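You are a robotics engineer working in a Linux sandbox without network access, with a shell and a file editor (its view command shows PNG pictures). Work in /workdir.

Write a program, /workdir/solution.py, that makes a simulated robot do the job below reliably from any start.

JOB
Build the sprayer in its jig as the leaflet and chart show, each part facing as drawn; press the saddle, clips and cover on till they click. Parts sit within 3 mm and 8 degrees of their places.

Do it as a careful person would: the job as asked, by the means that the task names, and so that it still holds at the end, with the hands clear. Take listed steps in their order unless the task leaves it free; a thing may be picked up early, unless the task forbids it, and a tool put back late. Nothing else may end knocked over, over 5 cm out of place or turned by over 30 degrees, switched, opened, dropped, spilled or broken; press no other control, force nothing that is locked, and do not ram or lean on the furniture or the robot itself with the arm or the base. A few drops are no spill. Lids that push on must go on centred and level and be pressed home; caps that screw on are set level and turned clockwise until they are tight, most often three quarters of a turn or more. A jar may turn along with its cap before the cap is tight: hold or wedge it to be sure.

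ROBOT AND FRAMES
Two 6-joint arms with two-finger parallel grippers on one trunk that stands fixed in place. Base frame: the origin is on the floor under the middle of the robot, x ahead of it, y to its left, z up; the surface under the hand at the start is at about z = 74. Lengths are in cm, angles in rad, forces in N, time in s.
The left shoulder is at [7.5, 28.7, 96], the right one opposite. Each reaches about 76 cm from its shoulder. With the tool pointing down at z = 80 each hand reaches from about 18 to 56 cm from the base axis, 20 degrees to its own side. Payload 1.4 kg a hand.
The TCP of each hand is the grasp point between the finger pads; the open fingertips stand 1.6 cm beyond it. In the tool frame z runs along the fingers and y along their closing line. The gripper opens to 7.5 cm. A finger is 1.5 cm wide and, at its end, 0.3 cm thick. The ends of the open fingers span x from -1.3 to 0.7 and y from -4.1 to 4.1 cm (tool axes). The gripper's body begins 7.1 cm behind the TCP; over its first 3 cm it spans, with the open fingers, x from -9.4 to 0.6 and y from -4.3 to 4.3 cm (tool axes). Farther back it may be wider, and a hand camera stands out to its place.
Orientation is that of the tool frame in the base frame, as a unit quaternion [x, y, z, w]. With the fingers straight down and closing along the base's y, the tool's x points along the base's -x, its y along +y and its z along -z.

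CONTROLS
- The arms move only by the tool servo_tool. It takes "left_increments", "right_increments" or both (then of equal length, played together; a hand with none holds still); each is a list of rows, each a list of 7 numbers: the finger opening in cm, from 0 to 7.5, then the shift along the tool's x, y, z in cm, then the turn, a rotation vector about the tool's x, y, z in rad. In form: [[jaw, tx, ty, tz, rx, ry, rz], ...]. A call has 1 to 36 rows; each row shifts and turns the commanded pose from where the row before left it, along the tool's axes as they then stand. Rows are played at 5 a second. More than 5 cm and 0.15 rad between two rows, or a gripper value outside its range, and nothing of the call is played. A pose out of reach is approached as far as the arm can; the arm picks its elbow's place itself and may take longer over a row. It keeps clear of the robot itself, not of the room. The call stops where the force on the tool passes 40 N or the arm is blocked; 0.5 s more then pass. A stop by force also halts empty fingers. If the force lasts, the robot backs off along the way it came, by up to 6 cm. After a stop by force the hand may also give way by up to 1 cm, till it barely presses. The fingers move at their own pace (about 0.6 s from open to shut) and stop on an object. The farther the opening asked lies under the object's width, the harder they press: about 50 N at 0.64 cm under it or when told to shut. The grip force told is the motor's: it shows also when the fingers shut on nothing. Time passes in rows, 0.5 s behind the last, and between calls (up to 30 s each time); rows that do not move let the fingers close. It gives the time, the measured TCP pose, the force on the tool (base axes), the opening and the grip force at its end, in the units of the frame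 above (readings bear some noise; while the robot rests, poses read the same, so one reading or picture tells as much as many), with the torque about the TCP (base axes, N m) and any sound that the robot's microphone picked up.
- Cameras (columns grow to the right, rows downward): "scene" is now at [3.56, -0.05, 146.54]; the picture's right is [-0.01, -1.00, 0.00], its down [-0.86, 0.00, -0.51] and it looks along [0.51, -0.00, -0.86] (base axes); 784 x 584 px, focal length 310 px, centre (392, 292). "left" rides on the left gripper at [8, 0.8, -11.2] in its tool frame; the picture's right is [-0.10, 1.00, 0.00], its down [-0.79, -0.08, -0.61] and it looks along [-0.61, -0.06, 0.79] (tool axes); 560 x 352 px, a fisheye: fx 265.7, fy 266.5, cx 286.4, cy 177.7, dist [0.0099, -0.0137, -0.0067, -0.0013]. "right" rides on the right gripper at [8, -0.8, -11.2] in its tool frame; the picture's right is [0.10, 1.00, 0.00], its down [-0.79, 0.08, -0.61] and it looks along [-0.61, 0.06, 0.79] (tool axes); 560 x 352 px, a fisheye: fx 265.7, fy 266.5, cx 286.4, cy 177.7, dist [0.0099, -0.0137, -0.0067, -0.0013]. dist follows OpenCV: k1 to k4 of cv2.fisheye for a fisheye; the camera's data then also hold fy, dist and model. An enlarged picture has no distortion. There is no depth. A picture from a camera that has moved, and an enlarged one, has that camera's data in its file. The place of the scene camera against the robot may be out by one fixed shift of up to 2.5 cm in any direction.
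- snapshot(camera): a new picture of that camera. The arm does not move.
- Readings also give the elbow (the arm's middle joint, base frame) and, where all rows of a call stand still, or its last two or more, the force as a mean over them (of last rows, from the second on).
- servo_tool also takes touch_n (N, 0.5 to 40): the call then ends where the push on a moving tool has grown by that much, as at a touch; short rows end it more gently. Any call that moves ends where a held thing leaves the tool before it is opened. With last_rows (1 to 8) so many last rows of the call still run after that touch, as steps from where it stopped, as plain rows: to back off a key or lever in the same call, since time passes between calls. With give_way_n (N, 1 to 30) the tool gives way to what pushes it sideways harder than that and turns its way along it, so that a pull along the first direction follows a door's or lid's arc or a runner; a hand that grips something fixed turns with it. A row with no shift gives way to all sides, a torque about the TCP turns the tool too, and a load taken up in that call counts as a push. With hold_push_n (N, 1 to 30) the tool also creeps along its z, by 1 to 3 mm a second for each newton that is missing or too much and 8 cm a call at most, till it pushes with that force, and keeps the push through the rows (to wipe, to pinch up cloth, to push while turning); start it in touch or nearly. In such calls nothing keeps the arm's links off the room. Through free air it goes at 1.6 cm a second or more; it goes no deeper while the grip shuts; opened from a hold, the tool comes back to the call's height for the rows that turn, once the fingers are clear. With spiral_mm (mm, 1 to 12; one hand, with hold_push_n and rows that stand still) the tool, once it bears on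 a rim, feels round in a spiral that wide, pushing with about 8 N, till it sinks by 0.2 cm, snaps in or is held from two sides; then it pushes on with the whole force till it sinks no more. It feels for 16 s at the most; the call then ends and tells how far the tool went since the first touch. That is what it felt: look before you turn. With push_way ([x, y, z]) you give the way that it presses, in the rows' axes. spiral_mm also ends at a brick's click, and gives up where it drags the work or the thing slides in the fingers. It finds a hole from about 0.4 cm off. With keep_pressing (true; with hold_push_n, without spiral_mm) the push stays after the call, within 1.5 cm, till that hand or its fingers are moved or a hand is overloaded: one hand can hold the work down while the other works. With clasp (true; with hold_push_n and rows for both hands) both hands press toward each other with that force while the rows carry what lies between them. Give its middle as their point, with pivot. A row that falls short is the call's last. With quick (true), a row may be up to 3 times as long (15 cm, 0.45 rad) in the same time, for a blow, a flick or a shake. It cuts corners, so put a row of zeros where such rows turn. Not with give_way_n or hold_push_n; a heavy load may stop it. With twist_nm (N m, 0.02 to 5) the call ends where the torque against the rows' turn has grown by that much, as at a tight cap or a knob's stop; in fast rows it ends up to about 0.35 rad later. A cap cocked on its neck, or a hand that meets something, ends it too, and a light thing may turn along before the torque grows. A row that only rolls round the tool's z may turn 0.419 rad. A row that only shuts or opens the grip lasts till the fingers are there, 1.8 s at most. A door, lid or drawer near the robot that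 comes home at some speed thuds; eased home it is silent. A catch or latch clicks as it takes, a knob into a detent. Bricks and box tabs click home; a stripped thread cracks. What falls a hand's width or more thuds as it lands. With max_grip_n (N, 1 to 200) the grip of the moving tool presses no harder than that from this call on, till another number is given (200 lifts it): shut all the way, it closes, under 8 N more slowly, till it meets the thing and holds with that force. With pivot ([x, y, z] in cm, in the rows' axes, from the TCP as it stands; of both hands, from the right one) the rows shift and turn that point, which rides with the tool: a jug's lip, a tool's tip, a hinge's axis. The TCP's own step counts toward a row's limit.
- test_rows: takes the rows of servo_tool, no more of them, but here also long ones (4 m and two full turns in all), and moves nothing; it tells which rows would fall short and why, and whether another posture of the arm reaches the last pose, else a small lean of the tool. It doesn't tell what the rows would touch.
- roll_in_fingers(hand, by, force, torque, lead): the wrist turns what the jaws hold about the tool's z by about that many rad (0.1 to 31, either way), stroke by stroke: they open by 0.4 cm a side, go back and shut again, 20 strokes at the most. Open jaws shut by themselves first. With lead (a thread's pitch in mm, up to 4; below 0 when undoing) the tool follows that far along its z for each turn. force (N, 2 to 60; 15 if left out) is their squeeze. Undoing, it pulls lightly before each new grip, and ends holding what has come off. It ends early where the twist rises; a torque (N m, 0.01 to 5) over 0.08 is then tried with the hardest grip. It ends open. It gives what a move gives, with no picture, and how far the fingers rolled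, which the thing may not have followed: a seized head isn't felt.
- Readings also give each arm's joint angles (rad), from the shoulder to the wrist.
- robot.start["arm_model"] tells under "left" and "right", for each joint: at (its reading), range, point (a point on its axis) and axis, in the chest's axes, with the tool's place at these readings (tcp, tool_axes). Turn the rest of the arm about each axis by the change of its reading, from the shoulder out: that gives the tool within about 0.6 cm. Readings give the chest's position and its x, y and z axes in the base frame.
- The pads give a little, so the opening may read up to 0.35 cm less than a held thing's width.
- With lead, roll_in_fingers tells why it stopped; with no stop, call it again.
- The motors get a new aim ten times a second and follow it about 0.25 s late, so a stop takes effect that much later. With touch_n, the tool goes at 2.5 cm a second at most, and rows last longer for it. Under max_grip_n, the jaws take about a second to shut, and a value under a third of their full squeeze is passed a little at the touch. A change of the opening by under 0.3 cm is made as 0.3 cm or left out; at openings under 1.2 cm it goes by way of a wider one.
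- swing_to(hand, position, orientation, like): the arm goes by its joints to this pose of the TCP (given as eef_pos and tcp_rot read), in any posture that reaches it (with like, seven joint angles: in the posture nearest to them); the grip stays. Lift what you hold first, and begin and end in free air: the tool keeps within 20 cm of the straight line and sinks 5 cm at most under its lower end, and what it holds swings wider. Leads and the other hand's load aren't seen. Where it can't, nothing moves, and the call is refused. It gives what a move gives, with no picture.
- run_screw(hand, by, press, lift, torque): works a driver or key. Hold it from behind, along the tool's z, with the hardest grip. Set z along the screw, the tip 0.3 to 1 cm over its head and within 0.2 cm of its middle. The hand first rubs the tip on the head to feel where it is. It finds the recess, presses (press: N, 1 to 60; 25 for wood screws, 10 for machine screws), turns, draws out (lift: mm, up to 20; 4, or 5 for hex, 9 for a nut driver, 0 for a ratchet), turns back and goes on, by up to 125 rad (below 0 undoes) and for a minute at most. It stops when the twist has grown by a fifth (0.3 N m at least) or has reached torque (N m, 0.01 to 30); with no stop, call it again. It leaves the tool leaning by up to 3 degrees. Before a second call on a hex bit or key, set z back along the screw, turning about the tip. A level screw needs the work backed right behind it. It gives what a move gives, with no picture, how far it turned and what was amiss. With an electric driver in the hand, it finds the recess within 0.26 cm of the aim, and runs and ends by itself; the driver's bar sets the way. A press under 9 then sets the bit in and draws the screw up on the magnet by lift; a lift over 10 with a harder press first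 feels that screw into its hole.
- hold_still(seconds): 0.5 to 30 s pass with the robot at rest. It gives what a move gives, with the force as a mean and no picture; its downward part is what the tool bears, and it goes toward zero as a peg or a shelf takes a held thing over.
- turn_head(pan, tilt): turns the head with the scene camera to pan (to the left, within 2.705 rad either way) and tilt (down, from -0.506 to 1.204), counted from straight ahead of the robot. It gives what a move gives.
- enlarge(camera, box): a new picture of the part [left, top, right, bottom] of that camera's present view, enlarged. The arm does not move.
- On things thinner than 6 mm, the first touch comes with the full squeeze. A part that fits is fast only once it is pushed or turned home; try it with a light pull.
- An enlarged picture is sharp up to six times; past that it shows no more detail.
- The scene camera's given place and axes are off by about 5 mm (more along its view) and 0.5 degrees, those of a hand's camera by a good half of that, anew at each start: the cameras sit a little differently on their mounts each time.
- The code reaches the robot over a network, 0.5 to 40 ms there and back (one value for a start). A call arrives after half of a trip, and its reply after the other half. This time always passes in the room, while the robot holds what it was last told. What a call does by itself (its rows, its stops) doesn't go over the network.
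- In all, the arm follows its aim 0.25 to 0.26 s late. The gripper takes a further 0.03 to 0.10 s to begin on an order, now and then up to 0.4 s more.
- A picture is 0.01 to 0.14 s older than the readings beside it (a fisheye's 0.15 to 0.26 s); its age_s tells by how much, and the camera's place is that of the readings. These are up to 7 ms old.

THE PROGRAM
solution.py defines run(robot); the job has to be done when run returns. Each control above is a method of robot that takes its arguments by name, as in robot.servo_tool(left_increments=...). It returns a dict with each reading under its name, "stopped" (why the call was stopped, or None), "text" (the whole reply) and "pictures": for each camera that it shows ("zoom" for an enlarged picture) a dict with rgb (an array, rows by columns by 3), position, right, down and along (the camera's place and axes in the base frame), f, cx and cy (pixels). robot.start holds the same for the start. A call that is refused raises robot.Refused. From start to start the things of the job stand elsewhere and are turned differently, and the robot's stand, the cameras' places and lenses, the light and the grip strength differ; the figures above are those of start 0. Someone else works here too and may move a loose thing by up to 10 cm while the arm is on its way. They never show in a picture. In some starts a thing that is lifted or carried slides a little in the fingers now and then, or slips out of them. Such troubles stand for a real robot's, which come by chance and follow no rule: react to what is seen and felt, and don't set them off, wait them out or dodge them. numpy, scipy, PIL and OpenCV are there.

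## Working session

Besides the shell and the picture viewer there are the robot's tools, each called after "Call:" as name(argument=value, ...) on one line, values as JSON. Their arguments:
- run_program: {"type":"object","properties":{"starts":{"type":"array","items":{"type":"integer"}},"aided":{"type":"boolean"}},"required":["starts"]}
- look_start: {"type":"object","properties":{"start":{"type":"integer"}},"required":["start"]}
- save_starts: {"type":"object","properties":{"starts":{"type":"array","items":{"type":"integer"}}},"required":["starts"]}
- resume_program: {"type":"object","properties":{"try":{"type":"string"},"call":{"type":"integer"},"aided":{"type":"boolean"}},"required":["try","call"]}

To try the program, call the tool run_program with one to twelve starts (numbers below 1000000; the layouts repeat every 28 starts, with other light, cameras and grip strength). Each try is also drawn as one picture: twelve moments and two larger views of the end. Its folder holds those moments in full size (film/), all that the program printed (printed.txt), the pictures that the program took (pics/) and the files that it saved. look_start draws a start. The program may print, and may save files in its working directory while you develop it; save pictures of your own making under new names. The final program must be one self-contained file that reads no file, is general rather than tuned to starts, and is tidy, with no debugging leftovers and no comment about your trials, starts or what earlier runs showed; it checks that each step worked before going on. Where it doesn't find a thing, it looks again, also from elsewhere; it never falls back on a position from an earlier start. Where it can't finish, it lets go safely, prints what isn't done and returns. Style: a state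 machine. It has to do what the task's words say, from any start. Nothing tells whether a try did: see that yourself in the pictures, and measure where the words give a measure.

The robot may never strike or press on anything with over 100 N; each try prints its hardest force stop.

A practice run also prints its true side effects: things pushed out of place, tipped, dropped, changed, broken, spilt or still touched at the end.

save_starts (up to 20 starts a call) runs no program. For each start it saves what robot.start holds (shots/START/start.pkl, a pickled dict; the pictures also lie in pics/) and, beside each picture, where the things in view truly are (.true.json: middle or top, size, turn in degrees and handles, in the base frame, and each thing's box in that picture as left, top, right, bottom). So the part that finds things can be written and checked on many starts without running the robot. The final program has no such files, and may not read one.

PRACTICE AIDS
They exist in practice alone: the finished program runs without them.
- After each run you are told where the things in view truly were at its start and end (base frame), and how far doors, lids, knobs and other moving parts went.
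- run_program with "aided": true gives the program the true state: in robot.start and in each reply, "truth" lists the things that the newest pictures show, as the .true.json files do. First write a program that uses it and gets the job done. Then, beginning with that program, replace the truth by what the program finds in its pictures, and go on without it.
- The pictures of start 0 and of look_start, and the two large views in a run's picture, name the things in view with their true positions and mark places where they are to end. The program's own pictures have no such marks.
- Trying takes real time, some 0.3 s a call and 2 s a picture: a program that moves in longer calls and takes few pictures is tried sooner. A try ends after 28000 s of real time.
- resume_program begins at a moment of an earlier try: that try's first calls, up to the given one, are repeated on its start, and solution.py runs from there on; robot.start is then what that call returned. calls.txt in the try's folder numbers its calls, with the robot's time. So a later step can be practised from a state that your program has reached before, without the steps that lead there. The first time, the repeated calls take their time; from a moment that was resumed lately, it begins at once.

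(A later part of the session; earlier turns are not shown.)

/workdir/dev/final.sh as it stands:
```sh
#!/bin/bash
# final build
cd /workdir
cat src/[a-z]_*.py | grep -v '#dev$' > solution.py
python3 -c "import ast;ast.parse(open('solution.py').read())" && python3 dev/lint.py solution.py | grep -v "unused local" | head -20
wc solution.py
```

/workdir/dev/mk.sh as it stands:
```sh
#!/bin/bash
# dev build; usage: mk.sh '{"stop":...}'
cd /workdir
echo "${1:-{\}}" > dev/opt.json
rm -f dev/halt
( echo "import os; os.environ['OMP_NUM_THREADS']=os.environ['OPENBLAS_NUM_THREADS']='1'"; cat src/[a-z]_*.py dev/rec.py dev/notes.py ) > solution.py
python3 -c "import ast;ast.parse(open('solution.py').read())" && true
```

```bash
cd /workdir; sed -n 298,432p src/j_job.py; grep -n "def astray" -A16 src/g_bench.py
```

```text
            if shift > 1.0 or angle > 0.2:
                return self.plan
            arm.reach(backed_off(seen @ self.grip, depth), 0.1 if last else 0.3, 0.35)
        tool, bearing = part.T @ self.grip, 0.35 * EZ * (self.by_edges() and part.kind.on_its_face(part.T))
        arm.line(shifted(tool, bearing), 0.6)
        arm.settle(shifted(tool, bearing), 0.08, 0.1)
        if bearing.any():
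            arm.line(shifted(tool, -bearing), 0.3)
        miss = (arm.T - tool)[:3, 3]
        note('reach', miss, arm.force, 'open', arm.jaw - self.move.width)  #dev
        if 0.15 < miss[2] < 0.55 and norm(miss[:2]) > 0.15:
            arm.relax()
            part.T = shifted(part.T, miss[2] * EZ)
            arm.reach(shifted(part.T @ self.grip, 0.1 * EZ), 0.08, 0.15)
            miss = (arm.T - part.T @ self.grip)[:3, 3]
            note('reach again', miss, arm.force)  #dev
        return self.grasp if norm(miss) < 0.45 else self.let_go

    def look_again(self):
        """Looks down at a part that wasn't recognised; if it isn't there, it is searched for."""
        part = self.part
        seen = self.sighted_from_above()
        if seen is None:
            self.bench.dismiss(part)
            return self.search
        part.T, part.confirmed = seen, not part.measured
        return self.plan

    def by_edges(self):
        return self.part.kind.thin and self.move.width > 1

    def gripping(self):
        least = 0 if self.move.rough else self.move.width - (0.5 if self.part.kind.snaps else 0.33)
        return max(least, 0.015) < self.arm.gap < self.move.width + 0.1

    def grasp(self):
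        part, arm, planned = self.part, self.arm, inv(self.grip)
        off = twist_between(planned, inv(arm.T) @ part.T, np.zeros(3))
        self.grip = self.first_grip = inv(moved(planned, off * (1, 0, 1, 0, 1, 0), np.zeros(3)))
        arm.set_jaw(0, LIGHT_FORCE if part.kind in ARCHES or self.by_edges() else GRIP_FORCE)
        note('gap', arm.gap, self.move.width, 'F', arm.force)  #dev
        if not self.gripping():
            return self.let_go
        self.holding = True
        part.measured = part.confirmed = part.clicked = False
        arm.line(shifted(arm.T, 2.5 * EZ))
        if self.measure_grip(self.look_at_load(), 0.6, self.by_edges() or not part.kind.thin) or self.move.rough:
            askew = part.kind.apart(inv(self.grip), planned)[1] > 0.2 and not part.kind.large
            unready = askew or part.kind is COVER and not self.inspected
            return self.lay_aside if self.move.stop == 'aside' or unready and self.move.stop == 'seat' else self.carry
        arm.line(shifted(arm.T, -2.2 * EZ))
        return self.let_go

    def let_go(self):
        """Gives up a grip; the part is then sighted anew."""
        arm, tool = self.arm, self.arm.T
        self.holding = False
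        self.part.failures.append((arm.side, self.move.grip))
        arm.relax()
        arm.set_jaw(max(arm.gap, self.move.width) + 2 * PICK_SPARE)
        arm.line(backed_off(tool, grip_depth(self.part, self.grip) + 1.5, 1.0))
        return self.relocate

    def relocate(self):
        part = self.part
        part.measured = part.confirmed = False
        if not self.bench.in_shell(part):
            seen = self.sighted_from_above() if self.by_edges() else self.sighted(part.T)
            if seen is None:
                part.lose()
            part.T = seen
        return self.survey if part is self.bench.shell and self.tries[part.name, 'caught'] else self.choose

    def held(self):
        return self.arm.T @ inv(self.grip)

    def look_at_load(self):
        part, arm = self.part, self.arm
        middle = blend(arm.T, self.held(), 0.5 if part.kind.large else 1)[:3, 3]
        return arm.look(middle, 13 if part.kind.large else max(4.5, part.kind.reach + 1.5), self.bench.backdrop([part]))

    def measure_grip(self, view, search, may_turn=False):
        """Measures how the part lies in the fingers, where it may have slid, and tells whether it is seen there."""
        part, arm, T = self.part, self.arm, self.held()
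        tcp, square, pitch = arm.T[:3, 3], *((0.03, 0.1) if part.kind.large else (0.01, 0.015))
        info = spread(0.3, 0.2) if self.move.rough else spread((0.12, 0.03, 0.12), (square, pitch, square), arm.T)
        fit = fit_pose(part.solid, T, [view], info, 0.3, tcp, search, arm.T @ inv(self.first_grip))
        if fit.score < 0.45:
            info = spread((0.4, 0.03, 0.4), (square, 0.15 if may_turn else pitch, square), arm.T)
            angles = (0, -0.25, 0.25, -0.5, 0.5) if may_turn else (0,)
            starts = [moved(T, np.r_[0, 0, 0, angle * arm.T[:3, 1]], tcp) for angle in angles]
            slid = max((fit_pose(part.solid, start, [view], info, 0.35, tcp, 1.2) for start in starts), key=lambda fit: fit.score)
            if slid.score > max(0.45, fit.score + 0.17) and slid.count > 0.7 * fit.count:
                note('SLID', fit.score, slid.score)  #dev
                fit, self.first_grip = slid, inv(slid.T) @ arm.T
        note_fit(self, 'held', view, part, T, fit.T, fit.score, count=fit.count)  #dev
        if fit.score > 0.3:
            self.grip = inv(fit.T) @ arm.T
        return fit.score > 0.16

    # ------------------------------------------------------------ putting it in

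    def rise(self):
        """How far above its seat the part is to be let go, so that neither it nor the fingers bear on anything."""
        if self.move.stop != 'seat':
            return 0.0
        seat = self.part.kind.nearest_twin(self.bench.seat(self.part), self.move.target)
        fingers = apply(seat @ self.grip, finger_cloud(self.move.width, 0.1))
        least, planned = 0.25 * self.part.kind.snaps + 0.15 * (self.part.kind is COVER), (self.move.target - seat)[2, 3]
        return float(np.clip(self.bench.relief([self.part]).sunk(fingers) + 0.1, least, planned + 0.6))

    def mouth(self):
        """How far above its place the part begins to enter it."""
        return self.part.kind.entry if self.move.stop in ('seat', 'slot') else 0.0

    def tool_for(self, offset):
        """The tool's pose that has the held part at its place, or so far from it."""
        held = self.held()
        place = self.bench.seat(self.part) if self.move.stop == 'seat' else self.move.target
        return self.part.kind.nearest_twin(shifted(place, offset), held) @ self.grip

    def carry(self):
        """Takes the part over its next place, high enough for it to pass even if it should droop in the fingers."""
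        part, arm, move = self.part, self.arm, self.move
        load = apply(inv(self.grip), skin_points(part.solid)[::3])
        droop = 0.22 * np.linalg.norm(load, axis=1).max()
        goal, relief = shifted(move.target, (self.mouth() + 1.0 + 0.7 * droop) * EZ) @ self.grip, self.bench.relief([part])
        if move.stop == 'table':
            goal = shifted(move.target, 1.5 * EZ) @ move.grip
        elif not reachable(arm.side, move.target @ self.grip @ LEANS[:len(LEANS) * 3 // 4]).any():
            return self.lay_aside
        elif move.stop == 'seat':
            goal = shifted(goal, max(0, relief.sunk(apply(goal, load), 1.5) + 1.2) * EZ)
        self.inspected = False
        arm.travel(goal, relief, load, 2.0 + droop)
45:    def astray(self, part, T):
46-        """The shift and the turn of a pose from the part's rest; the jet's dip leaves it less room to turn sideways."""
47-        rest = self.rest(part)
48-        error = twist_between(rest, part.kind.nearest_twin(T, rest), rest[:3, 3])
49-        return error[:3], error[3:] * ((0.6, 0.6, 1.5) if part.kind is JET else 1)
50-
51-    def things(self, but=()):
52-        return ([(JIG, self.jig)] * (self.jig is not None) + [(KITTING_BOARDS[side], T) for side, T in self.boards.items()]
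53-                + [(p.solid, p.T) for p in self.parts if p.T is not None and p not in but])
54-
55-    def backdrop(self, but=()):
56-        return [(TABLE, pose())] + self.things(but)
57-
58-    def relief(self, but=(), built=()):
59-        """The height of everything, with some parts left out and some as if they were built in."""
60-        relief = Relief(self.things(but) + [(p.solid, self.seat(p)) for p in built])
61-        np.maximum(relief.height, self.walls, out=relief.height)
```

```bash
cd /workdir; sed -i 's/((0.6, 0.6, 1.5) if part.kind is JET/((0.6, 0.6, 1.7) if part.kind is JET/' src/g_bench.py; grep -n "0.6, 0.6, 1" src/g_bench.py; cp -r src dev/src_048; dev/mk.sh '{}'; cat dev/opt.json
```

```text
49:        return error[:3], error[3:] * ((0.6, 0.6, 1.7) if part.kind is JET else 1)
{}
```

Call:
run_program(starts=[136,137,138,139,140,141,142,143,144,145,146,147])

```text
start 136: the program ran to its end; ended at 1445 s after 1018 calls; force stops 0; side effects: none; picture: runs/048_start136/film.png
truly, at the start (base frame, cm): lower shell middle [65.7, 42.4, 75.8], turned -77.0 degrees; pump motor middle [42.1, 24.3, 75.3], turned 77.0 degrees; water pump middle [39.4, 13.5, 75.3], turned 77.0 degrees; inline filter middle [53.7, 8.4, 75.9], turned -74.0 degrees; inlet valve middle [45.0, 61.4, 75.0], turned 139.0 degrees; lamp board middle [40.7, 45.0, 76.4], turned -90.0 degrees; brass jet middle [47.7, 42.6, 75.6], turned -65.0 degrees; battery cell middle [37.8, -28.5, 75.7], turned -131.0 degrees; control board middle [42.0, -15.7, 76.1], turned -95.0 degrees; charging board middle [44.1, -22.1, 76.1], turned -95.0 degrees; trigger switch middle [37.1, 1.4, 75.1], turned 105.0 degrees; motor saddle middle [55.3, 24.6,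 75.6], turned 86.0 degrees; cell clip middle [46.1, -10.6, 75.4], turned 139.0 degrees; cell clip middle [41.4, -2.3, 74.6], turned 133.0 degrees; vented cover middle [60.1, -15.5, 75.3], turned -89.0 degrees; kitting board middle [43.3, 42.5, 75.0], turned -90.0 degrees
truly, at the end (base frame, cm): lower shell middle [56.0, 12.0, 77.3], turned -90.0 degrees; pump motor middle [62.0, 18.3, 78.0], turned -91.0 degrees; water pump middle [62.0, 13.7, 78.1], turned -90.0 degrees; inline filter middle [61.9, 9.6, 78.0], turned 90.0 degrees; lamp board middle [61.9, 4.0, 78.0], turned -90.0 degrees; brass jet middle [61.9, 2.2, 77.9], turned -90.0 degrees; battery cell middle [52.7, 19.5, 78.2], turned -90.0 degrees; control board middle [53.0, 12.9, 78.0], turned -90.0 degrees; charging board middle [47.8, 16.6, 78.0], turned -90.0 degrees; trigger switch middle [58.1, 16.0, 78.3], turned 91.0 degrees; cell clip middle [51.2, 19.5, 78.5], turned 88.0 degrees; cell clip middle [54.2, 19.5, 78.5], turned 89.0 degrees; vented cover middle [56.0, 11.9, 79.3], turned -90.0 degrees; kitting board middle [43.3, 42.5, 75.0], turned -90.0 degrees; parts bin middle [0.0, -88.0, 91.0], turned -180.0 degrees
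The sprayer is built.
calls 1018 sim 1444.9 real 2348

start 137: the program ran to its end; ended at 1777 s after 1232 calls; force stops 0; side effects: none; picture: runs/048_start137/film.png
truly, at the start (base frame, cm): lower shell middle [67.4, 28.3, 75.8], turned -85.0 degrees; pump motor middle [41.1, 24.5, 75.7], turned -155.0 degrees; water pump middle [62.5, 7.0, 76.3], turned -118.0 degrees; inline filter middle [51.4, 33.7, 75.7], turned 124.0 degrees; inlet valve middle [43.9, 49.4, 75.0], turned 35.0 degrees; lamp board middle [45.7, 35.0, 76.4], turned -90.0 degrees; brass jet middle [43.5, 15.1, 74.8], turned -59.0 degrees; battery cell middle [49.3, -40.2, 75.7], turned -131.0 degrees; control board middle [48.3, -23.8, 76.1], turned -90.0 degrees; charging board middle [50.9, -30.0, 76.1], turned -90.0 degrees; trigger switch middle [41.2, -3.9, 75.1], turned -118.0 degrees; motor saddle middle [50.0, -5.9, 75.6], turned -174.0 degrees; cell clip middle [74.7, -10.8, 74.6], turned 138.0 degrees; cell clip middle [55.2, -46.9, 74.6], turned 58.0 degrees; vented cover middle [67.4, -24.8, 75.3], turned -179.0 degrees; kitting board middle [48.3, 32.5, 75.0], turned -90.0 degrees
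truly, at the end (base frame, cm): lower shell middle [61.0, 1.9, 77.3], turned -90.0 degrees; pump motor middle [67.0, 8.3, 78.0], turned -90.0 degrees; water pump middle [67.0, 3.7, 78.1], turned -90.0 degrees; inlet valve middle [66.2, -4.1, 78.2], turned -92.0 degrees; lamp board middle [66.9, -6.0, 78.0], turned -90.0 degrees; brass jet middle [66.9, -7.8, 77.9], turned -93.0 degrees; battery cell middle [57.8, 9.5, 78.2], turned -90.0 degrees; control board middle [57.9, 2.9, 78.0], turned -90.0 degrees; charging board middle [52.7, 6.6, 78.0], turned -90.0 degrees; trigger switch middle [63.1, 6.0, 78.3], turned -90.0 degrees; motor saddle middle [67.0, 8.6, 78.6], turned -90.0 degrees; cell clip middle [56.2, 9.5, 78.5], turned 89.0 degrees; vented cover middle [61.0, 1.9, 79.4], turned -89.0 degrees; kitting board middle [48.3, 32.5, 75.0], turned -90.0 degrees
The sprayer is built.
calls 1232 sim 1777.5 real 2832

start 138: the program ran to its end; ended at 1374 s after 934 calls; force stops 0; side effects: none; picture: runs/048_start138/film.png
truly, at the start (base frame, cm): lower shell middle [61.5, 40.5, 75.8], turned -94.0 degrees; pump motor middle [38.9, 21.0, 75.3], turned 72.0 degrees; water pump middle [39.0, 51.5, 76.1], turned -115.0 degrees; inline filter middle [52.1, 14.2, 75.9], turned 53.0 degrees; inlet valve middle [53.0, 60.7, 75.0], turned -125.0 degrees; lamp board middle [39.4, 44.3, 76.4], turned -89.0 degrees; brass jet middle [41.9, 7.0, 74.8], turned -103.0 degrees; battery cell middle [60.8, 8.6, 75.9], turned 81.0 degrees; control board middle [47.4, -12.9, 76.1], turned -96.0 degrees; charging board middle [49.4, -19.3, 76.1], turned -96.0 degrees; trigger switch middle [37.5, -2.1, 75.1], turned 31.0 degrees; motor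 saddle middle [39.8, 13.4, 74.6], turned -9.0 degrees; cell clip middle [37.9, 8.0, 74.6], turned -55.0 degrees; cell clip middle [53.3, 4.2, 75.6], turned 160.0 degrees; vented cover middle [66.1, -19.8, 75.3], turned -94.0 degrees; kitting board middle [42.1, 41.8, 75.0], turned -89.0 degrees
truly, at the end (base frame, cm): lower shell middle [55.7, 12.0, 77.3], turned -90.0 degrees; pump motor middle [61.7, 18.3, 78.0], turned -90.0 degrees; water pump middle [61.7, 13.7, 78.1], turned -90.0 degrees; inline filter middle [61.7, 9.7, 78.0], turned 92.0 degrees; inlet valve middle [60.9, 6.0, 78.2], turned -91.0 degrees; lamp board middle [61.6, 4.1, 78.0], turned -90.0 degrees; brass jet middle [61.6, 2.3, 78.0], turned -89.0 degrees; control board middle [52.7, 13.0, 78.0], turned -90.0 degrees; charging board middle [47.5, 16.8, 78.0], turned -90.0 degrees; trigger switch middle [57.9, 16.0, 78.3], turned -90.0 degrees; motor saddle middle [61.8, 18.7, 78.6], turned -90.0 degrees; cell clip middle [51.0, 19.6, 78.5], turned 89.0 degrees; vented cover middle [55.8, 12.0, 79.3], turned -90.0 degrees; kitting board middle [42.1, 41.8, 75.0], turned -89.0 degrees; nozzle sleeve middle [0.4, -84.9, 87.1], turned 102.0 degrees; parts bin middle [0.0, -88.0, 91.0], turned 180.0 degrees
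The sprayer is built.
calls 934 sim 1373.5 real 2264

start 139: the program ran to its end; ended at 1555 s after 1042 calls; force stops 0; side effects: none; picture: runs/048_start139/film.png
truly, at the start (base frame, cm): lower shell middle [57.4, 37.9, 75.8], turned -89.0 degrees; pump motor middle [46.9, 23.0, 75.4], turned -123.0 degrees; water pump middle [31.1, 45.1, 75.3], turned 102.0 degrees; inline filter middle [36.4, 16.0, 74.9], turned -5.0 degrees; inlet valve middle [41.5, 55.7, 75.0], turned 164.0 degrees; lamp board middle [36.8, 37.5, 76.4], turned -89.0 degrees; brass jet middle [66.8, 6.3, 74.8], turned -152.0 degrees; battery cell middle [61.2, -12.3, 74.9], turned -17.0 degrees; control board middle [37.9, -18.2, 76.1], turned -91.0 degrees; charging board middle [40.4, -24.3, 76.1], turned -91.0 degrees; trigger switch middle [50.9, 3.7, 76.1], turned -71.0 degrees; motor saddle middle [32.7, 24.8, 75.1], turned 150.0 degrees; cell clip middle [32.9, -2.2, 74.6], turned 122.0 degrees; cell clip middle [45.9, 1.9, 75.6], turned -121.0 degrees; vented cover middle [60.3, -34.3, 75.3], turned -67.0 degrees; kitting board middle [39.5, 35.0, 75.0], turned -89.0 degrees
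truly, at the end (base frame, cm): lower shell middle [50.8, 6.9, 77.3], turned -91.0 degrees; pump motor middle [56.9, 13.2, 78.0], turned -91.0 degrees; water pump middle [56.7, 8.7, 78.1], turned -90.0 degrees; inline filter middle [56.7, 4.5, 78.0], turned 89.0 degrees; inlet valve middle [55.9, 0.8, 78.2], turned -91.0 degrees; battery cell middle [47.6, 14.5, 78.2], turned -90.0 degrees; control board middle [47.8, 7.9, 78.0], turned -91.0 degrees; charging board middle [42.6, 11.8, 78.0], turned -91.0 degrees; trigger switch middle [52.9, 10.9, 78.3], turned -91.0 degrees; motor saddle middle [56.8, 13.6, 78.6], turned 89.0 degrees; cell clip middle [46.1, 14.5, 78.5], turned 91.0 degrees; cell clip middle [49.1, 14.5, 78.5], turned -91.0 degrees; vented cover middle [50.8, 6.9, 79.3], turned -91.0 degrees; kitting board middle [39.5, 35.0, 75.0], turned -89.0 degrees; kitting board middle [37.8, -22.8, 75.0], turned -91.0 degrees
The sprayer is built.
calls 1042 sim 1554.9 real 2478

start 140: the program ran to its end; ended at 1203 s after 818 calls; force stops 0; side effects: none; picture: runs/048_start140/film.png
truly, at the start (base frame, cm): lower shell middle [58.9, 27.9, 75.8], turned -93.0 degrees; pump motor middle [39.7, 12.3, 75.3], turned 53.0 degrees; water pump middle [33.3, 13.5, 75.7], turned -171.0 degrees; inline filter middle [36.4, 18.2, 75.7], turned -15.0 degrees; inlet valve middle [34.3, 42.0, 75.6], turned -11.0 degrees; lamp board middle [35.7, 30.0, 76.4], turned -90.0 degrees; brass jet middle [35.4, 5.6, 74.8], turned -95.0 degrees; battery cell middle [34.0, 0.0, 74.9], turned -122.0 degrees; control board middle [38.4, -33.2, 76.1], turned -84.0 degrees; charging board middle [41.6, -39.1, 76.1], turned -84.0 degrees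; trigger switch middle [57.8, -20.0, 75.1], turned -51.0 degrees; motor saddle middle [42.4, 43.7, 74.6], turned -127.0 degrees; cell clip middle [35.8, -19.1, 74.6], turned 64.0 degrees; cell clip middle [33.2, -10.8, 74.6], turned 110.0 degrees; vented cover middle [56.7, -34.3, 75.3], turned -92.0 degrees; kitting board middle [38.3, 27.5, 75.0], turned -90.0 degrees
truly, at the end (base frame, cm): lower shell middle [50.8, -3.1, 77.3], turned -91.0 degrees; pump motor middle [56.9, 3.2, 78.0], turned -91.0 degrees; water pump middle [56.8, -1.4, 78.1], turned -91.0 degrees; inline filter middle [56.8, -5.5, 78.0], turned -91.0 degrees; inlet valve middle [55.9, -9.2, 78.2], turned -91.0 degrees; lamp board middle [56.6, -11.1, 78.0], turned -90.0 degrees; brass jet middle [56.7, -12.9, 77.9], turned -91.0 degrees; battery cell middle [47.7, 4.5, 78.2], turned -91.0 degrees; control board middle [47.8, -2.0, 78.0], turned -91.0 degrees; charging board middle [42.6, 1.8, 78.0], turned -91.0 degrees; trigger switch middle [53.0, 0.9, 78.3], turned -91.0 degrees; motor saddle middle [56.9, 3.5, 78.6], turned 89.0 degrees; cell clip middle [46.1, 4.5, 78.5], turned 91.0 degrees; cell clip middle [49.1, 4.5, 78.5], turned 89.0 degrees; vented cover middle [50.8, -3.0, 79.3], turned -91.0 degrees; kitting board middle [38.8, -37.8, 75.0], turned -84.0 degrees
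The sprayer is built.
calls 818 sim 1203.2 real 1973

start 141: the program ran to its end; ended at 1395 s after 965 calls; force stops 0; side effects: none; picture: runs/048_start141/film.png
truly, at the start (base frame, cm): lower shell middle [54.8, 32.3, 75.8], turned -89.0 degrees; pump motor middle [46.1, 49.1, 75.3], turned 149.0 degrees; water pump middle [56.4, 14.1, 76.3], turned -67.0 degrees; inline filter middle [48.6, -1.6, 75.9], turned 55.0 degrees; inlet valve middle [47.4, 17.9, 75.0], turned 177.0 degrees; lamp board middle [35.7, 35.0, 76.4], turned -90.0 degrees; brass jet middle [49.0, 7.3, 75.8], turned 59.0 degrees; battery cell middle [33.1, 3.2, 74.9], turned 6.0 degrees; control board middle [39.4, -25.8, 76.1], turned -88.0 degrees; charging board middle [42.2, -31.8, 76.1], turned -88.0 degrees; trigger switch middle [36.0, -41.4, 75.9], turned -151.0 degrees; motor saddle middle [32.6, 15.0, 74.6], turned 164.0 degrees; cell clip middle [31.8, -9.6, 74.6], turned -127.0 degrees; cell clip middle [30.0, -31.3, 74.6], turned -50.0 degrees; vented cover middle [60.3, -21.5, 75.3], turned 6.0 degrees; kitting board middle [39.6, -30.4, 75.0], turned -88.0 degrees
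truly, at the end (base frame, cm): lower shell middle [50.9, 1.9, 77.3], turned -91.0 degrees; pump motor middle [56.9, 8.3, 78.0], turned -91.0 degrees; water pump middle [56.9, 3.7, 78.1], turned -92.0 degrees; inline filter middle [56.9, -0.4, 78.0], turned -90.0 degrees; inlet valve middle [56.0, -4.1, 78.2], turned -91.0 degrees; lamp board middle [56.7, -6.1, 78.0], turned -91.0 degrees; brass jet middle [56.7, -7.9, 77.9], turned -88.0 degrees; battery cell middle [47.6, 9.5, 78.2], turned -91.0 degrees; control board middle [47.9, 2.9, 78.0], turned -91.0 degrees; charging board middle [42.7, 6.7, 78.0], turned -90.0 degrees; trigger switch middle [53.1, 5.9, 78.3], turned -91.0 degrees; motor saddle middle [56.9, 8.6, 78.6], turned 89.0 degrees; cell clip middle [46.2, 9.5, 78.5], turned 90.0 degrees; cell clip middle [49.2, 9.5, 78.5], turned 92.0 degrees; vented cover middle [50.9, 1.9, 79.3], turned -90.0 degrees; kitting board middle [38.3, 32.5, 75.0], turned -90.0 degrees
The sprayer is built.
calls 965 sim 1394.6 real 2283

start 142: the program ran to its end; ended at 1402 s after 987 calls; force stops 0; side effects: none; picture: runs/048_start142/film.png
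truly, at the start (base frame, cm): lower shell middle [61.5, 35.3, 75.8], turned -95.0 degrees; pump motor middle [45.6, 53.0, 75.3], turned -138.0 degrees; water pump middle [61.2, 13.8, 76.3], turned -102.0 degrees; inline filter middle [56.6, -3.3, 75.9], turned -108.0 degrees; inlet valve middle [45.7, 32.8, 75.8], turned 32.0 degrees; lamp board middle [40.1, 34.1, 76.4], turned -87.0 degrees; brass jet middle [40.2, 1.8, 74.8], turned -85.0 degrees; battery cell middle [46.2, -2.6, 75.9], turned -76.0 degrees; control board middle [43.3, -23.8, 76.1], turned -90.0 degrees; charging board middle [45.9, -30.0, 76.1], turned -90.0 degrees; trigger switch middle [46.5, -16.6, 75.9], turned 116.0 degrees; motor saddle middle [37.5, -7.8, 74.6], turned 38.0 degrees; cell clip middle [36.0, -35.3, 74.6], turned -5.0 degrees; cell clip middle [53.9, -15.3, 74.6], turned -41.0 degrees; vented cover middle [61.5, -33.5, 75.3], turned -82.0 degrees; kitting board middle [42.8, 31.7, 75.0], turned -87.0 degrees
truly, at the end (base frame, cm): lower shell middle [55.9, 2.0, 77.3], turned -90.0 degrees; pump motor middle [61.8, 8.3, 78.0], turned -91.0 degrees; inline filter middle [61.9, -0.4, 78.0], turned -90.0 degrees; brass jet middle [61.7, -7.8, 77.9], turned -91.0 degrees; battery cell middle [52.7, 9.5, 78.2], turned -90.0 degrees; control board middle [52.8, 2.9, 78.0], turned -91.0 degrees; charging board middle [47.6, 6.7, 78.0], turned -90.0 degrees; trigger switch middle [58.0, 5.9, 78.3], turned 90.0 degrees; motor saddle middle [61.9, 8.6, 78.6], turned -90.0 degrees; cell clip middle [54.1, 9.5, 78.5], turned 90.0 degrees; vented cover middle [55.9, 1.9, 79.3], turned -90.0 degrees; kitting board middle [42.8, 31.7, 75.0], turned -87.0 degrees; kitting board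 middle [43.3, -28.5, 75.0], turned -90.0 degrees
The sprayer is built.
calls 987 sim 1401.6 real 2324

start 143: the program ran to its end; ended at 1350 s after 940 calls; force stops 0; side effects: none; picture: runs/048_start143/film.png
truly, at the start (base frame, cm): lower shell middle [56.0, 19.8, 75.8], turned -97.0 degrees; pump motor middle [49.7, 42.2, 75.3], turned 25.0 degrees; water pump middle [28.3, -9.4, 75.3], turned -134.0 degrees; inline filter middle [63.5, -5.6, 74.9], turned -103.0 degrees; inlet valve middle [37.8, 33.1, 75.5], turned -8.0 degrees; lamp board middle [28.9, 30.3, 76.4], turned -86.0 degrees; brass jet middle [27.6, 33.4, 75.6], turned -21.0 degrees; battery cell middle [45.0, -7.4, 75.9], turned -145.0 degrees; control board middle [33.9, -30.8, 76.1], turned -90.0 degrees; charging board middle [36.5, -36.9, 76.1], turned -90.0 degrees; trigger switch middle [29.9, -54.0, 75.1], turned 134.0 degrees; motor saddle middle [30.2, 8.6, 74.6], turned 171.0 degrees; cell clip middle [26.2, -35.3, 74.6], turned -113.0 degrees; cell clip middle [55.8, -21.6, 74.6], turned 49.0 degrees; vented cover middle [54.1, -36.1, 75.3], turned -89.0 degrees; kitting board middle [33.9, -35.4, 75.0], turned -90.0 degrees
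truly, at the end (base frame, cm): lower shell middle [45.9, -2.9, 77.3], turned -89.0 degrees; pump motor middle [51.8, 3.5, 78.0], turned -89.0 degrees; water pump middle [51.8, -1.1, 78.1], turned -89.0 degrees; inline filter middle [51.8, -5.2, 78.0], turned -89.0 degrees; inlet valve middle [51.1, -8.9, 78.2], turned -90.0 degrees; lamp board middle [51.9, -10.8, 78.0], turned -89.0 degrees; brass jet middle [52.0, -12.6, 77.9], turned -89.0 degrees; battery cell middle [42.5, 4.6, 78.2], turned -89.0 degrees; control board middle [42.8, -2.0, 78.0], turned -89.0 degrees; charging board middle [37.6, 1.7, 78.0], turned -90.0 degrees; trigger switch middle [47.9, 1.1, 78.3], turned -90.0 degrees; motor saddle middle [51.8, 3.8, 78.6], turned 90.0 degrees; cell clip middle [44.0, 4.5, 78.5], turned 89.0 degrees; cell clip middle [41.0, 4.5, 78.5], turned 91.0 degrees; vented cover middle [45.9, -2.9, 79.3], turned -90.0 degrees; kitting board middle [33.9, -35.4, 75.0], turned -90.0 degrees
The sprayer is built.
calls 940 sim 1350.0 real 2162

start 144: the program ran to its end; ended at 1396 s after 964 calls; force stops 0; side effects: none; picture: runs/048_start144/film.png
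truly, at the start (base frame, cm): lower shell middle [63.4, 36.1, 75.8], turned -98.0 degrees; pump motor middle [44.8, 49.5, 76.1], turned -85.0 degrees; water pump middle [35.0, 43.2, 75.3], turned -90.0 degrees; inline filter middle [52.5, -1.4, 75.9], turned -26.0 degrees; inlet valve middle [48.4, 56.1, 75.0], turned -163.0 degrees; lamp board middle [40.7, 40.0, 76.4], turned -90.0 degrees; brass jet middle [42.6, 57.1, 74.8], turned 17.0 degrees; battery cell middle [53.9, 10.9, 75.9], turned -89.0 degrees; control board middle [41.7, -19.7, 76.1], turned -83.0 degrees; charging board middle [45.1, -25.5, 76.1], turned -83.0 degrees; trigger switch middle [34.9, -26.5, 74.3], turned -110.0 degrees; motor saddle middle [49.0, 36.2, 75.0], turned -52.0 degrees; cell clip middle [39.2, -43.0, 74.6], turned 71.0 degrees; cell clip middle [44.3, -3.3, 75.2], turned -44.0 degrees; vented cover middle [63.2, -25.4, 75.3], turned -83.0 degrees; kitting board middle [43.3, 37.5, 75.0], turned -90.0 degrees
truly, at the end (base frame, cm): lower shell middle [55.9, 7.0, 77.3], turned -91.0 degrees; pump motor middle [62.0, 13.3, 78.0], turned -91.0 degrees; water pump middle [61.9, 8.8, 78.1], turned -91.0 degrees; inline filter middle [61.9, 4.6, 78.0], turned -90.0 degrees; inlet valve middle [61.1, 0.9, 78.2], turned -90.0 degrees; lamp board middle [61.9, -1.0, 78.0], turned -91.0 degrees; brass jet middle [61.8, -2.8, 77.9], turned -90.0 degrees; battery cell middle [52.8, 14.5, 78.2], turned -91.0 degrees; control board middle [52.9, 7.9, 78.0], turned -90.0 degrees; charging board middle [47.8, 11.8, 78.0], turned -90.0 degrees; trigger switch middle [58.1, 11.0, 78.3], turned 89.0 degrees; motor saddle middle [62.0, 13.6, 78.6], turned -90.0 degrees; cell clip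 middle [54.2, 14.5, 78.5], turned 89.0 degrees; cell clip middle [51.2, 14.5, 78.5], turned 88.0 degrees; vented cover middle [55.9, 7.0, 79.3], turned -91.0 degrees; kitting board middle [43.3, 37.5, 75.0], turned -90.0 degrees
The sprayer is built.
calls 964 sim 1395.7 real 2357

start 145: the program ran to its end; ended at 1363 s after 947 calls; force stops 0; side effects: none; picture: runs/048_start145/film.png
truly, at the start (base frame, cm): lower shell middle [59.4, 24.3, 75.8], turned -90.0 degrees; pump motor middle [45.9, 20.1, 75.3], turned -156.0 degrees; water pump middle [40.9, 12.5, 76.3], turned -163.0 degrees; inline filter middle [36.5, -5.4, 74.9], turned 103.0 degrees; inlet valve middle [34.5, 49.4, 75.0], turned 77.0 degrees; lamp board middle [35.7, 35.0, 76.4], turned -90.0 degrees; brass jet middle [33.7, -11.3, 74.8], turned -50.0 degrees; battery cell middle [60.6, -1.2, 75.9], turned 107.0 degrees; control board middle [38.3, -23.8, 76.1], turned -90.0 degrees; charging board middle [40.9, -30.0, 76.1], turned -90.0 degrees; trigger switch middle [30.5, -19.6, 75.1], turned -92.0 degrees; motor saddle middle [29.8, 29.4, 74.6], turned 137.0 degrees; cell clip middle [40.3, -51.4, 74.6], turned -135.0 degrees; cell clip middle [38.2, -13.6, 74.6], turned -180.0 degrees; vented cover middle [59.8, -23.8, 75.3], turned -87.0 degrees; kitting board middle [38.3, 32.5, 75.0], turned -90.0 degrees
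truly, at the end (base frame, cm): lower shell middle [50.8, 1.9, 77.3], turned -91.0 degrees; pump motor middle [57.0, 8.1, 78.0], turned -92.0 degrees; water pump middle [56.8, 3.6, 78.1], turned -91.0 degrees; inline filter middle [56.8, -0.5, 78.0], turned 89.0 degrees; inlet valve middle [55.9, -4.2, 78.2], turned -92.0 degrees; lamp board middle [56.6, -6.2, 78.0], turned -91.0 degrees; brass jet middle [56.5, -8.0, 77.9], turned -92.0 degrees; battery cell middle [47.7, 9.5, 78.2], turned -91.0 degrees; control board middle [47.9, 2.9, 78.0], turned -91.0 degrees; charging board middle [42.7, 6.8, 78.0], turned -91.0 degrees; trigger switch middle [53.0, 5.8, 78.3], turned -92.0 degrees; motor saddle middle [57.0, 8.5, 78.6], turned 89.0 degrees; cell clip middle [46.2, 9.5, 78.5], turned 88.0 degrees; cell clip middle [49.2, 9.4, 78.5], turned 90.0 degrees; vented cover middle [50.8, 1.9, 79.3], turned -91.0 degrees; kitting board middle [38.3, 32.5, 75.0], turned -90.0 degrees
The sprayer is built.
calls 947 sim 1363.2 real 2254

start 146: the program ran to its end; ended at 1563 s after 1085 calls; force stops 0; side effects: none; picture: runs/048_start146/film.png
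truly, at the start (base frame, cm): lower shell middle [53.2, 29.9, 75.8], turned -90.0 degrees; pump motor middle [31.7, 17.8, 76.1], turned 140.0 degrees; water pump middle [32.6, 7.9, 75.8], turned 124.0 degrees; inline filter middle [46.7, -2.4, 75.9], turned 52.0 degrees; inlet valve middle [39.8, 47.6, 75.0], turned 0.0 degrees; lamp board middle [31.8, 30.9, 76.4], turned -91.0 degrees; brass jet middle [62.3, 10.7, 74.8], turned -2.0 degrees; battery cell middle [30.9, -10.3, 74.9], turned -68.0 degrees; control board middle [33.3, -28.8, 76.1], turned -90.0 degrees; charging board middle [35.9, -35.0, 76.1], turned -90.0 degrees; trigger switch middle [54.6, -49.8, 75.1], turned 50.0 degrees; motor saddle middle [25.4, 4.9, 74.6], turned -172.0 degrees; cell clip middle [26.5, -34.4, 75.1], turned 30.0 degrees; cell clip middle [29.7, -16.3, 74.6], turned 7.0 degrees; vented cover middle [50.0, -33.7, 75.3], turned -88.0 degrees; kitting board middle [34.4, 28.3, 75.0], turned -91.0 degrees
truly, at the end (base frame, cm): lower shell middle [45.8, -3.1, 77.3], turned -91.0 degrees; pump motor middle [51.9, 3.2, 78.0], turned -91.0 degrees; water pump middle [51.8, -1.4, 78.1], turned -91.0 degrees; inline filter middle [51.7, -5.5, 78.0], turned -91.0 degrees; inlet valve middle [50.9, -9.2, 78.2], turned -91.0 degrees; lamp board middle [51.7, -11.1, 78.0], turned -91.0 degrees; battery cell middle [42.7, 4.4, 78.2], turned -91.0 degrees; control board middle [42.8, -2.1, 78.0], turned -91.0 degrees; charging board middle [37.7, 1.8, 78.0], turned -91.0 degrees; trigger switch middle [48.0, 0.8, 78.3], turned 89.0 degrees; motor saddle middle [51.9, 3.5, 78.6], turned 90.0 degrees; cell clip middle [41.2, 4.5, 78.5], turned -90.0 degrees; cell clip middle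 [44.2, 4.4, 78.5], turned 91.0 degrees; vented cover middle [45.8, -3.1, 79.3], turned -90.0 degrees; kitting board middle [33.3, -33.5, 75.0], turned -90.0 degrees; kitting board middle [34.4, 28.3, 75.0], turned -91.0 degrees
The sprayer is built.
calls 1085 sim 1562.7 real 2576

start 147: the program ran to its end; ended at 1500 s after 996 calls; force stops 0; side effects: none; picture: runs/048_start147/film.png
truly, at the start (base frame, cm): lower shell middle [56.7, 40.7, 75.8], turned -92.0 degrees; pump motor middle [43.0, 24.5, 75.9], turned 90.0 degrees; water pump middle [33.4, 18.2, 75.3], turned -173.0 degrees; inline filter middle [33.6, 11.4, 74.9], turned -63.0 degrees; inlet valve middle [36.1, 55.4, 75.0], turned -9.0 degrees; lamp board middle [35.9, 40.2, 76.4], turned -89.0 degrees; brass jet middle [48.0, 12.7, 75.8], turned 15.0 degrees; battery cell middle [65.8, -7.2, 74.9], turned 38.0 degrees; control board middle [36.0, -16.2, 76.1], turned -86.0 degrees; charging board middle [39.1, -22.1, 76.1], turned -86.0 degrees; trigger switch middle [33.3, -2.4, 75.1], turned 100.0 degrees; motor saddle middle [40.9, -4.5, 75.6], turned -144.0 degrees; cell clip middle [51.0, -11.3, 74.6], turned -131.0 degrees; cell clip middle [36.1, -40.7, 74.6], turned -44.0 degrees; vented cover middle [55.0, -26.5, 75.3], turned -84.0 degrees; kitting board middle [36.3, -20.8, 75.0], turned -86.0 degrees
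truly, at the end (base frame, cm): lower shell middle [50.9, 7.0, 77.3], turned -90.0 degrees; pump motor middle [56.9, 13.3, 78.0], turned -91.0 degrees; water pump middle [56.9, 8.7, 78.1], turned -89.0 degrees; inline filter middle [56.9, 4.6, 78.0], turned -90.0 degrees; inlet valve middle [56.1, 0.9, 78.2], turned -90.0 degrees; lamp board middle [56.8, -1.0, 78.0], turned -90.0 degrees; brass jet middle [56.8, -2.8, 77.9], turned -92.0 degrees; control board middle [47.9, 8.0, 78.0], turned -90.0 degrees; charging board middle [42.7, 11.7, 78.0], turned -90.0 degrees; trigger switch middle [53.1, 11.0, 78.3], turned -91.0 degrees; motor saddle middle [56.9, 13.7, 78.6], turned 88.0 degrees; cell clip middle [46.2, 14.5, 78.5], turned 90.0 degrees; cell clip middle [49.2, 14.5, 78.5], turned 91.0 degrees; vented cover middle [50.9, 7.0, 79.3], turned -91.0 degrees; kitting board middle [38.5, 37.8, 75.0], turned -89.0 degrees
The sprayer is built.
calls 996 sim 1499.7 real 2417
```

```bash
cd /workdir; python3 dev/sum.py 048 2>&1 | cut -c1-330 | head -70; cat dev/sum.py | head -60
```

```text
048_start136 ['1017', 't=1440', 'real=2344', 'finish'] insert:boardx3 mend:cover
    REPLY 1394.70 stopped in row 9 (left hand): the arm was blocked (hand on something outside); the commanded pose is now the measured one [] ['stopped in row 9 (l
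    REPLY 1412.90 stopped in row 9 (left hand): the arm was blocked (hand on something outside); the commanded pose is now the measured one [] ['stopped in row 9 (l
    REPLY 1428.60 stopped in row 10 (left hand): the arm was blocked (hand on something outside); the commanded pose is now the measured one ['heard'] ['heard: snap
048_start137 ['1231', 't=1771', 'real=2828', 'finish'] let_go:pump search:clipx2 grasp:clipx5 grasp:boardx5 insert:boardx5 mend:board grasp:saddlex3 mend:cover
    NO PLAN
    R w3.1 c13.1 [73.10 -11.84 76.01] t54 az23 r0 sl0.8 -> [41.21 -48.41 76.01] t54 az23 r0 sl23.6 table ROUGH
    REPLY 1640.10 stopped in row 8 (left hand): the arm was blocked (hand on something outside); the commanded pose is now the measured one ['heard'] ['heard: snap'
    REPLY 1746.00 stopped in row 9 (left hand): the arm was blocked (hand on something outside); the commanded pose is now the measured one [] ['stopped in row 9 (l
    REPLY 1760.80 stopped in row 9 (left hand): the arm was blocked (hand on something outside); the commanded pose is now the measured one ['heard'] ['heard: snap'
048_start138 ['933', 't=1368', 'real=2259', 'finish'] grasp:cellx3 insert:boardx3 search:cell grasp:saddlex3 mend:cover
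048_start139 ['1041', 't=1549', 'real=2474', 'finish'] grasp:jetx3 grasp:switchx5 search:jet insert:boardx3 mend:cover
    L w2.3 c7.9 [66.20 4.80 75.85] t48 az-45 r0 sl2.2 -> [33.70 4.72 75.85] t48 az-60 r0 sl30.2 table ROUGH
    L w2.3 c9.3 [65.81 4.00 75.84] t48 az0 r0 sl2.1 -> [33.67 4.70 76.00] t48 az-60 r0 sl30.3 table ROUGH
048_start140 ['817', 't=1198', 'real=1969', 'finish'] insert:boardx4 mend:cover
048_start141 ['964', 't=1389', 'real=2279', 'finish'] search:valve insert:boardx4 grasp:clipx5 insert:clipx3 mend:clip mend:cover
    REPLY 1378.50 stopped in row 8 (left hand): the arm was blocked (hand on something outside); the commanded pose is now the measured one ['heard'] ['heard: snap'
048_start142 ['986', 't=1396', 'real=2319', 'finish'] search:jet insert:boardx3 grasp:clipx5 insert:clipx3 mend:clip grasp:saddlex3 mend:cover
    REPLY 1285.30 stopped in row 8 (left hand): the arm was blocked (hand on something outside); the commanded pose is now the measured one ['heard'] ['heard: snap'
    REPLY 1384.90 stopped in row 8 (left hand): the arm was blocked (hand on something outside); the commanded pose is now the measured one ['heard'] ['heard: snap'
048_start143 ['939', 't=1345', 'real=2158', 'finish'] grasp:filterx3 let_go:filter search:jet grasp:boardx5 insert:boardx4 let_go:board mend:cover
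048_start144 ['963', 't=1390', 'real=2352', 'finish'] recover:cell search:cell insert:boardx3 grasp:switchx4 grasp:saddlex3 mend:cover
    REPLY 125.90 stopped in row 8 (left hand): the held thing left the tool; the commanded pose is now the measured one [] ['stopped in row 8 (left hand): the held 
    STOPPED Stopped('stopped in row 8 (left hand): the held thing left the tool; the commanded pose is now the measured one') gap 2.95 [6.50 0.10 -0.60]
048_start145 ['946', 't=1357', 'real=2249', 'finish'] insert:boardx4 search:cell grasp:clipx5 insert:clipx3 mend:clip mend:cover
048_start146 ['1084', 't=1558', 'real=2572', 'finish'] grasp:saddlex3 mend:jetx2 pinch:jetx2 insert:boardx4 mend:clip press:clipx3 mend:cover
    L w2.3 c3.1 [24.46 5.08 75.88] t3 az98 r0 sl17.4 -> [28.01 6.91 75.87] t3 az98 r0 sl16.8 table ROUGH
048_start147 ['995', 't=1494', 'real=2413', 'finish'] grasp:shellx3 recover:shellx2 search:shellx2 insert:boardx4 grasp:clipx6 insert:clipx3 mend:clipx2 recover:cover search:cover mend:cover
    REPLY 161.60 stopped in row 6 (left hand): the held thing left the tool; the commanded pose is now the measured one [] ['stopped in row 6 (left hand): the held 
    STOPPED Stopped('stopped in row 6 (left hand): the held thing left the tool; the commanded pose is now the measured one') gap 0.00 [0.00 0.40 -0.30]
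    REPLY 194.70 stopped in row 6 (left hand): the held thing left the tool; the commanded pose is now the measured one [] ['stopped in row 6 (left hand): the held 
    STOPPED Stopped('stopped in row 6 (left hand): the held thing left the tool; the commanded pose is now the measured one') gap 0.00 [-1.00 -0.70 1.70]
    REPLY 1389.80 stopped in row 4 (right hand): the held thing left the tool; the commanded pose is now the measured one [] ['stopped in row 4 (right hand): the he
    STOPPED Stopped('stopped in row 4 (right hand): the held thing left the tool; the commanded pose is now the measured one') gap 0.00 [-1.10 -0.30 1.30]
import sys,glob,re,collections
for d in sorted(sum((glob.glob('/workdir/runs/%s*'%a) for a in sys.argv[1:]),[])):
    L=open(d+'/log.txt').read().split('\n');H=[l.split(None,4) for l in L if re.match(r'\d',l)]
    c=collections.Counter((h[3],h[4].split()[-1] if len(h)>4 and h[4].strip() else '') for h in H)
    odd=['%s:%s%s'%(s,p,'x%d'%n if n>1 else '') for (s,p),n in c.items() if s in('let_go','search','lay_aside','mend','pinch','recover') or (s in('insert','press') and n>1+(p=='clip')) or (s=='grasp' and n>2+2*(p in('clip','board')))]
    print(d.split('/')[-1],H[-1][:4],' '.join(odd))
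    for l in L:
        m=re.match(r' +FINAL (.*) \[(.*)\] yaw (\S+) tilt (\S+)',l)
        if m:
            v=[float(x) for x in m[2].split()];v=[v[0]-.09,v[1]-.08,v[2]-.02];yaw=(int(m[3])+90)%180-90
            if sum(x*x for x in v)**.5>.2 or abs(yaw)>3 or int(m[4])>4 and not re.search('motor$|filter|jet|y cell',m[1]): print('   ',l.strip())
        elif re.search('STOPPED|NO PLAN|ROUGH|REPLY.*(thud|leav|left|slip|crack)',l): print('   ',l.strip()[:160])
```

```bash
cd /workdir; dev/final.sh; grep -n "note\|checkpoint\|Recorder\|resumed\|open(\|import \|print(" solution.py; grep -n "#" solution.py | grep -v -- "-----" | cut -c1-170 | head -60; python3 dev/lint.py solution.py | head -20; awk 'length>140' solution.py | wc -l
```

```text
longest line 136 lines>120: 31
  3000  19384 156585 solution.py
8:import functools
9:import itertools
10:import math
11:import re
12:from collections import Counter, namedtuple
14:import cv2
15:import numpy as np
16:from scipy.linalg import block_diag
17:from scipy.optimize import linprog
18:from scipy.spatial import ConvexHull
19:from scipy.spatial.transform import Rotation
2372:            print('Not done: ' + ', '.join(missing))
2374:            print('Not surely in place: ' + ', '.join(dict.fromkeys(self.doubts)))
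2376:            print('The sprayer is built.')
265:# Colour of each paint as (log red/green, log blue/green) once grey is balanced, and its tolerance.
271:# Range of brightness of the paints that have no colour.
631:# Frame of the sprayer: x from the handle to the barrel, y from the jet to the motor,
632:# z up from the shell's rim. Each part's own frame has these axes when it is seated.
756:# The jig's blocks: the axis they face along, their inner face, the way outward, and their span.
963:# Cross sections of a finger: z, back and front edge in x, inner and outer face from the jaw line.
2041:# For each joint: its backlash, how far its friction lets it trail its command, and its stiffness in N cm.
unused local paint in loft 659
unused local sharp in loft 659
unused local axis in guides 672
unused local middle in guides 672
unused local half in guides 672
unused local thick in guides 672
unused local span in guides 672
unused local floor in guides 672
unused local top in guides 672
unused local top in shell_solid 707
unused local top in cover_solid 745
unused local outer in arch 784
unused local radius in banded 793
unused local axis in banded 793
unused local gap in hand_solid 972
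unused local way in hand_solid 972
unused local z in hand_solid 972
unused local outer in finger_points 986
unused local kind in find_fallen 1130
unused local ground in find_fallen 1130
0
```

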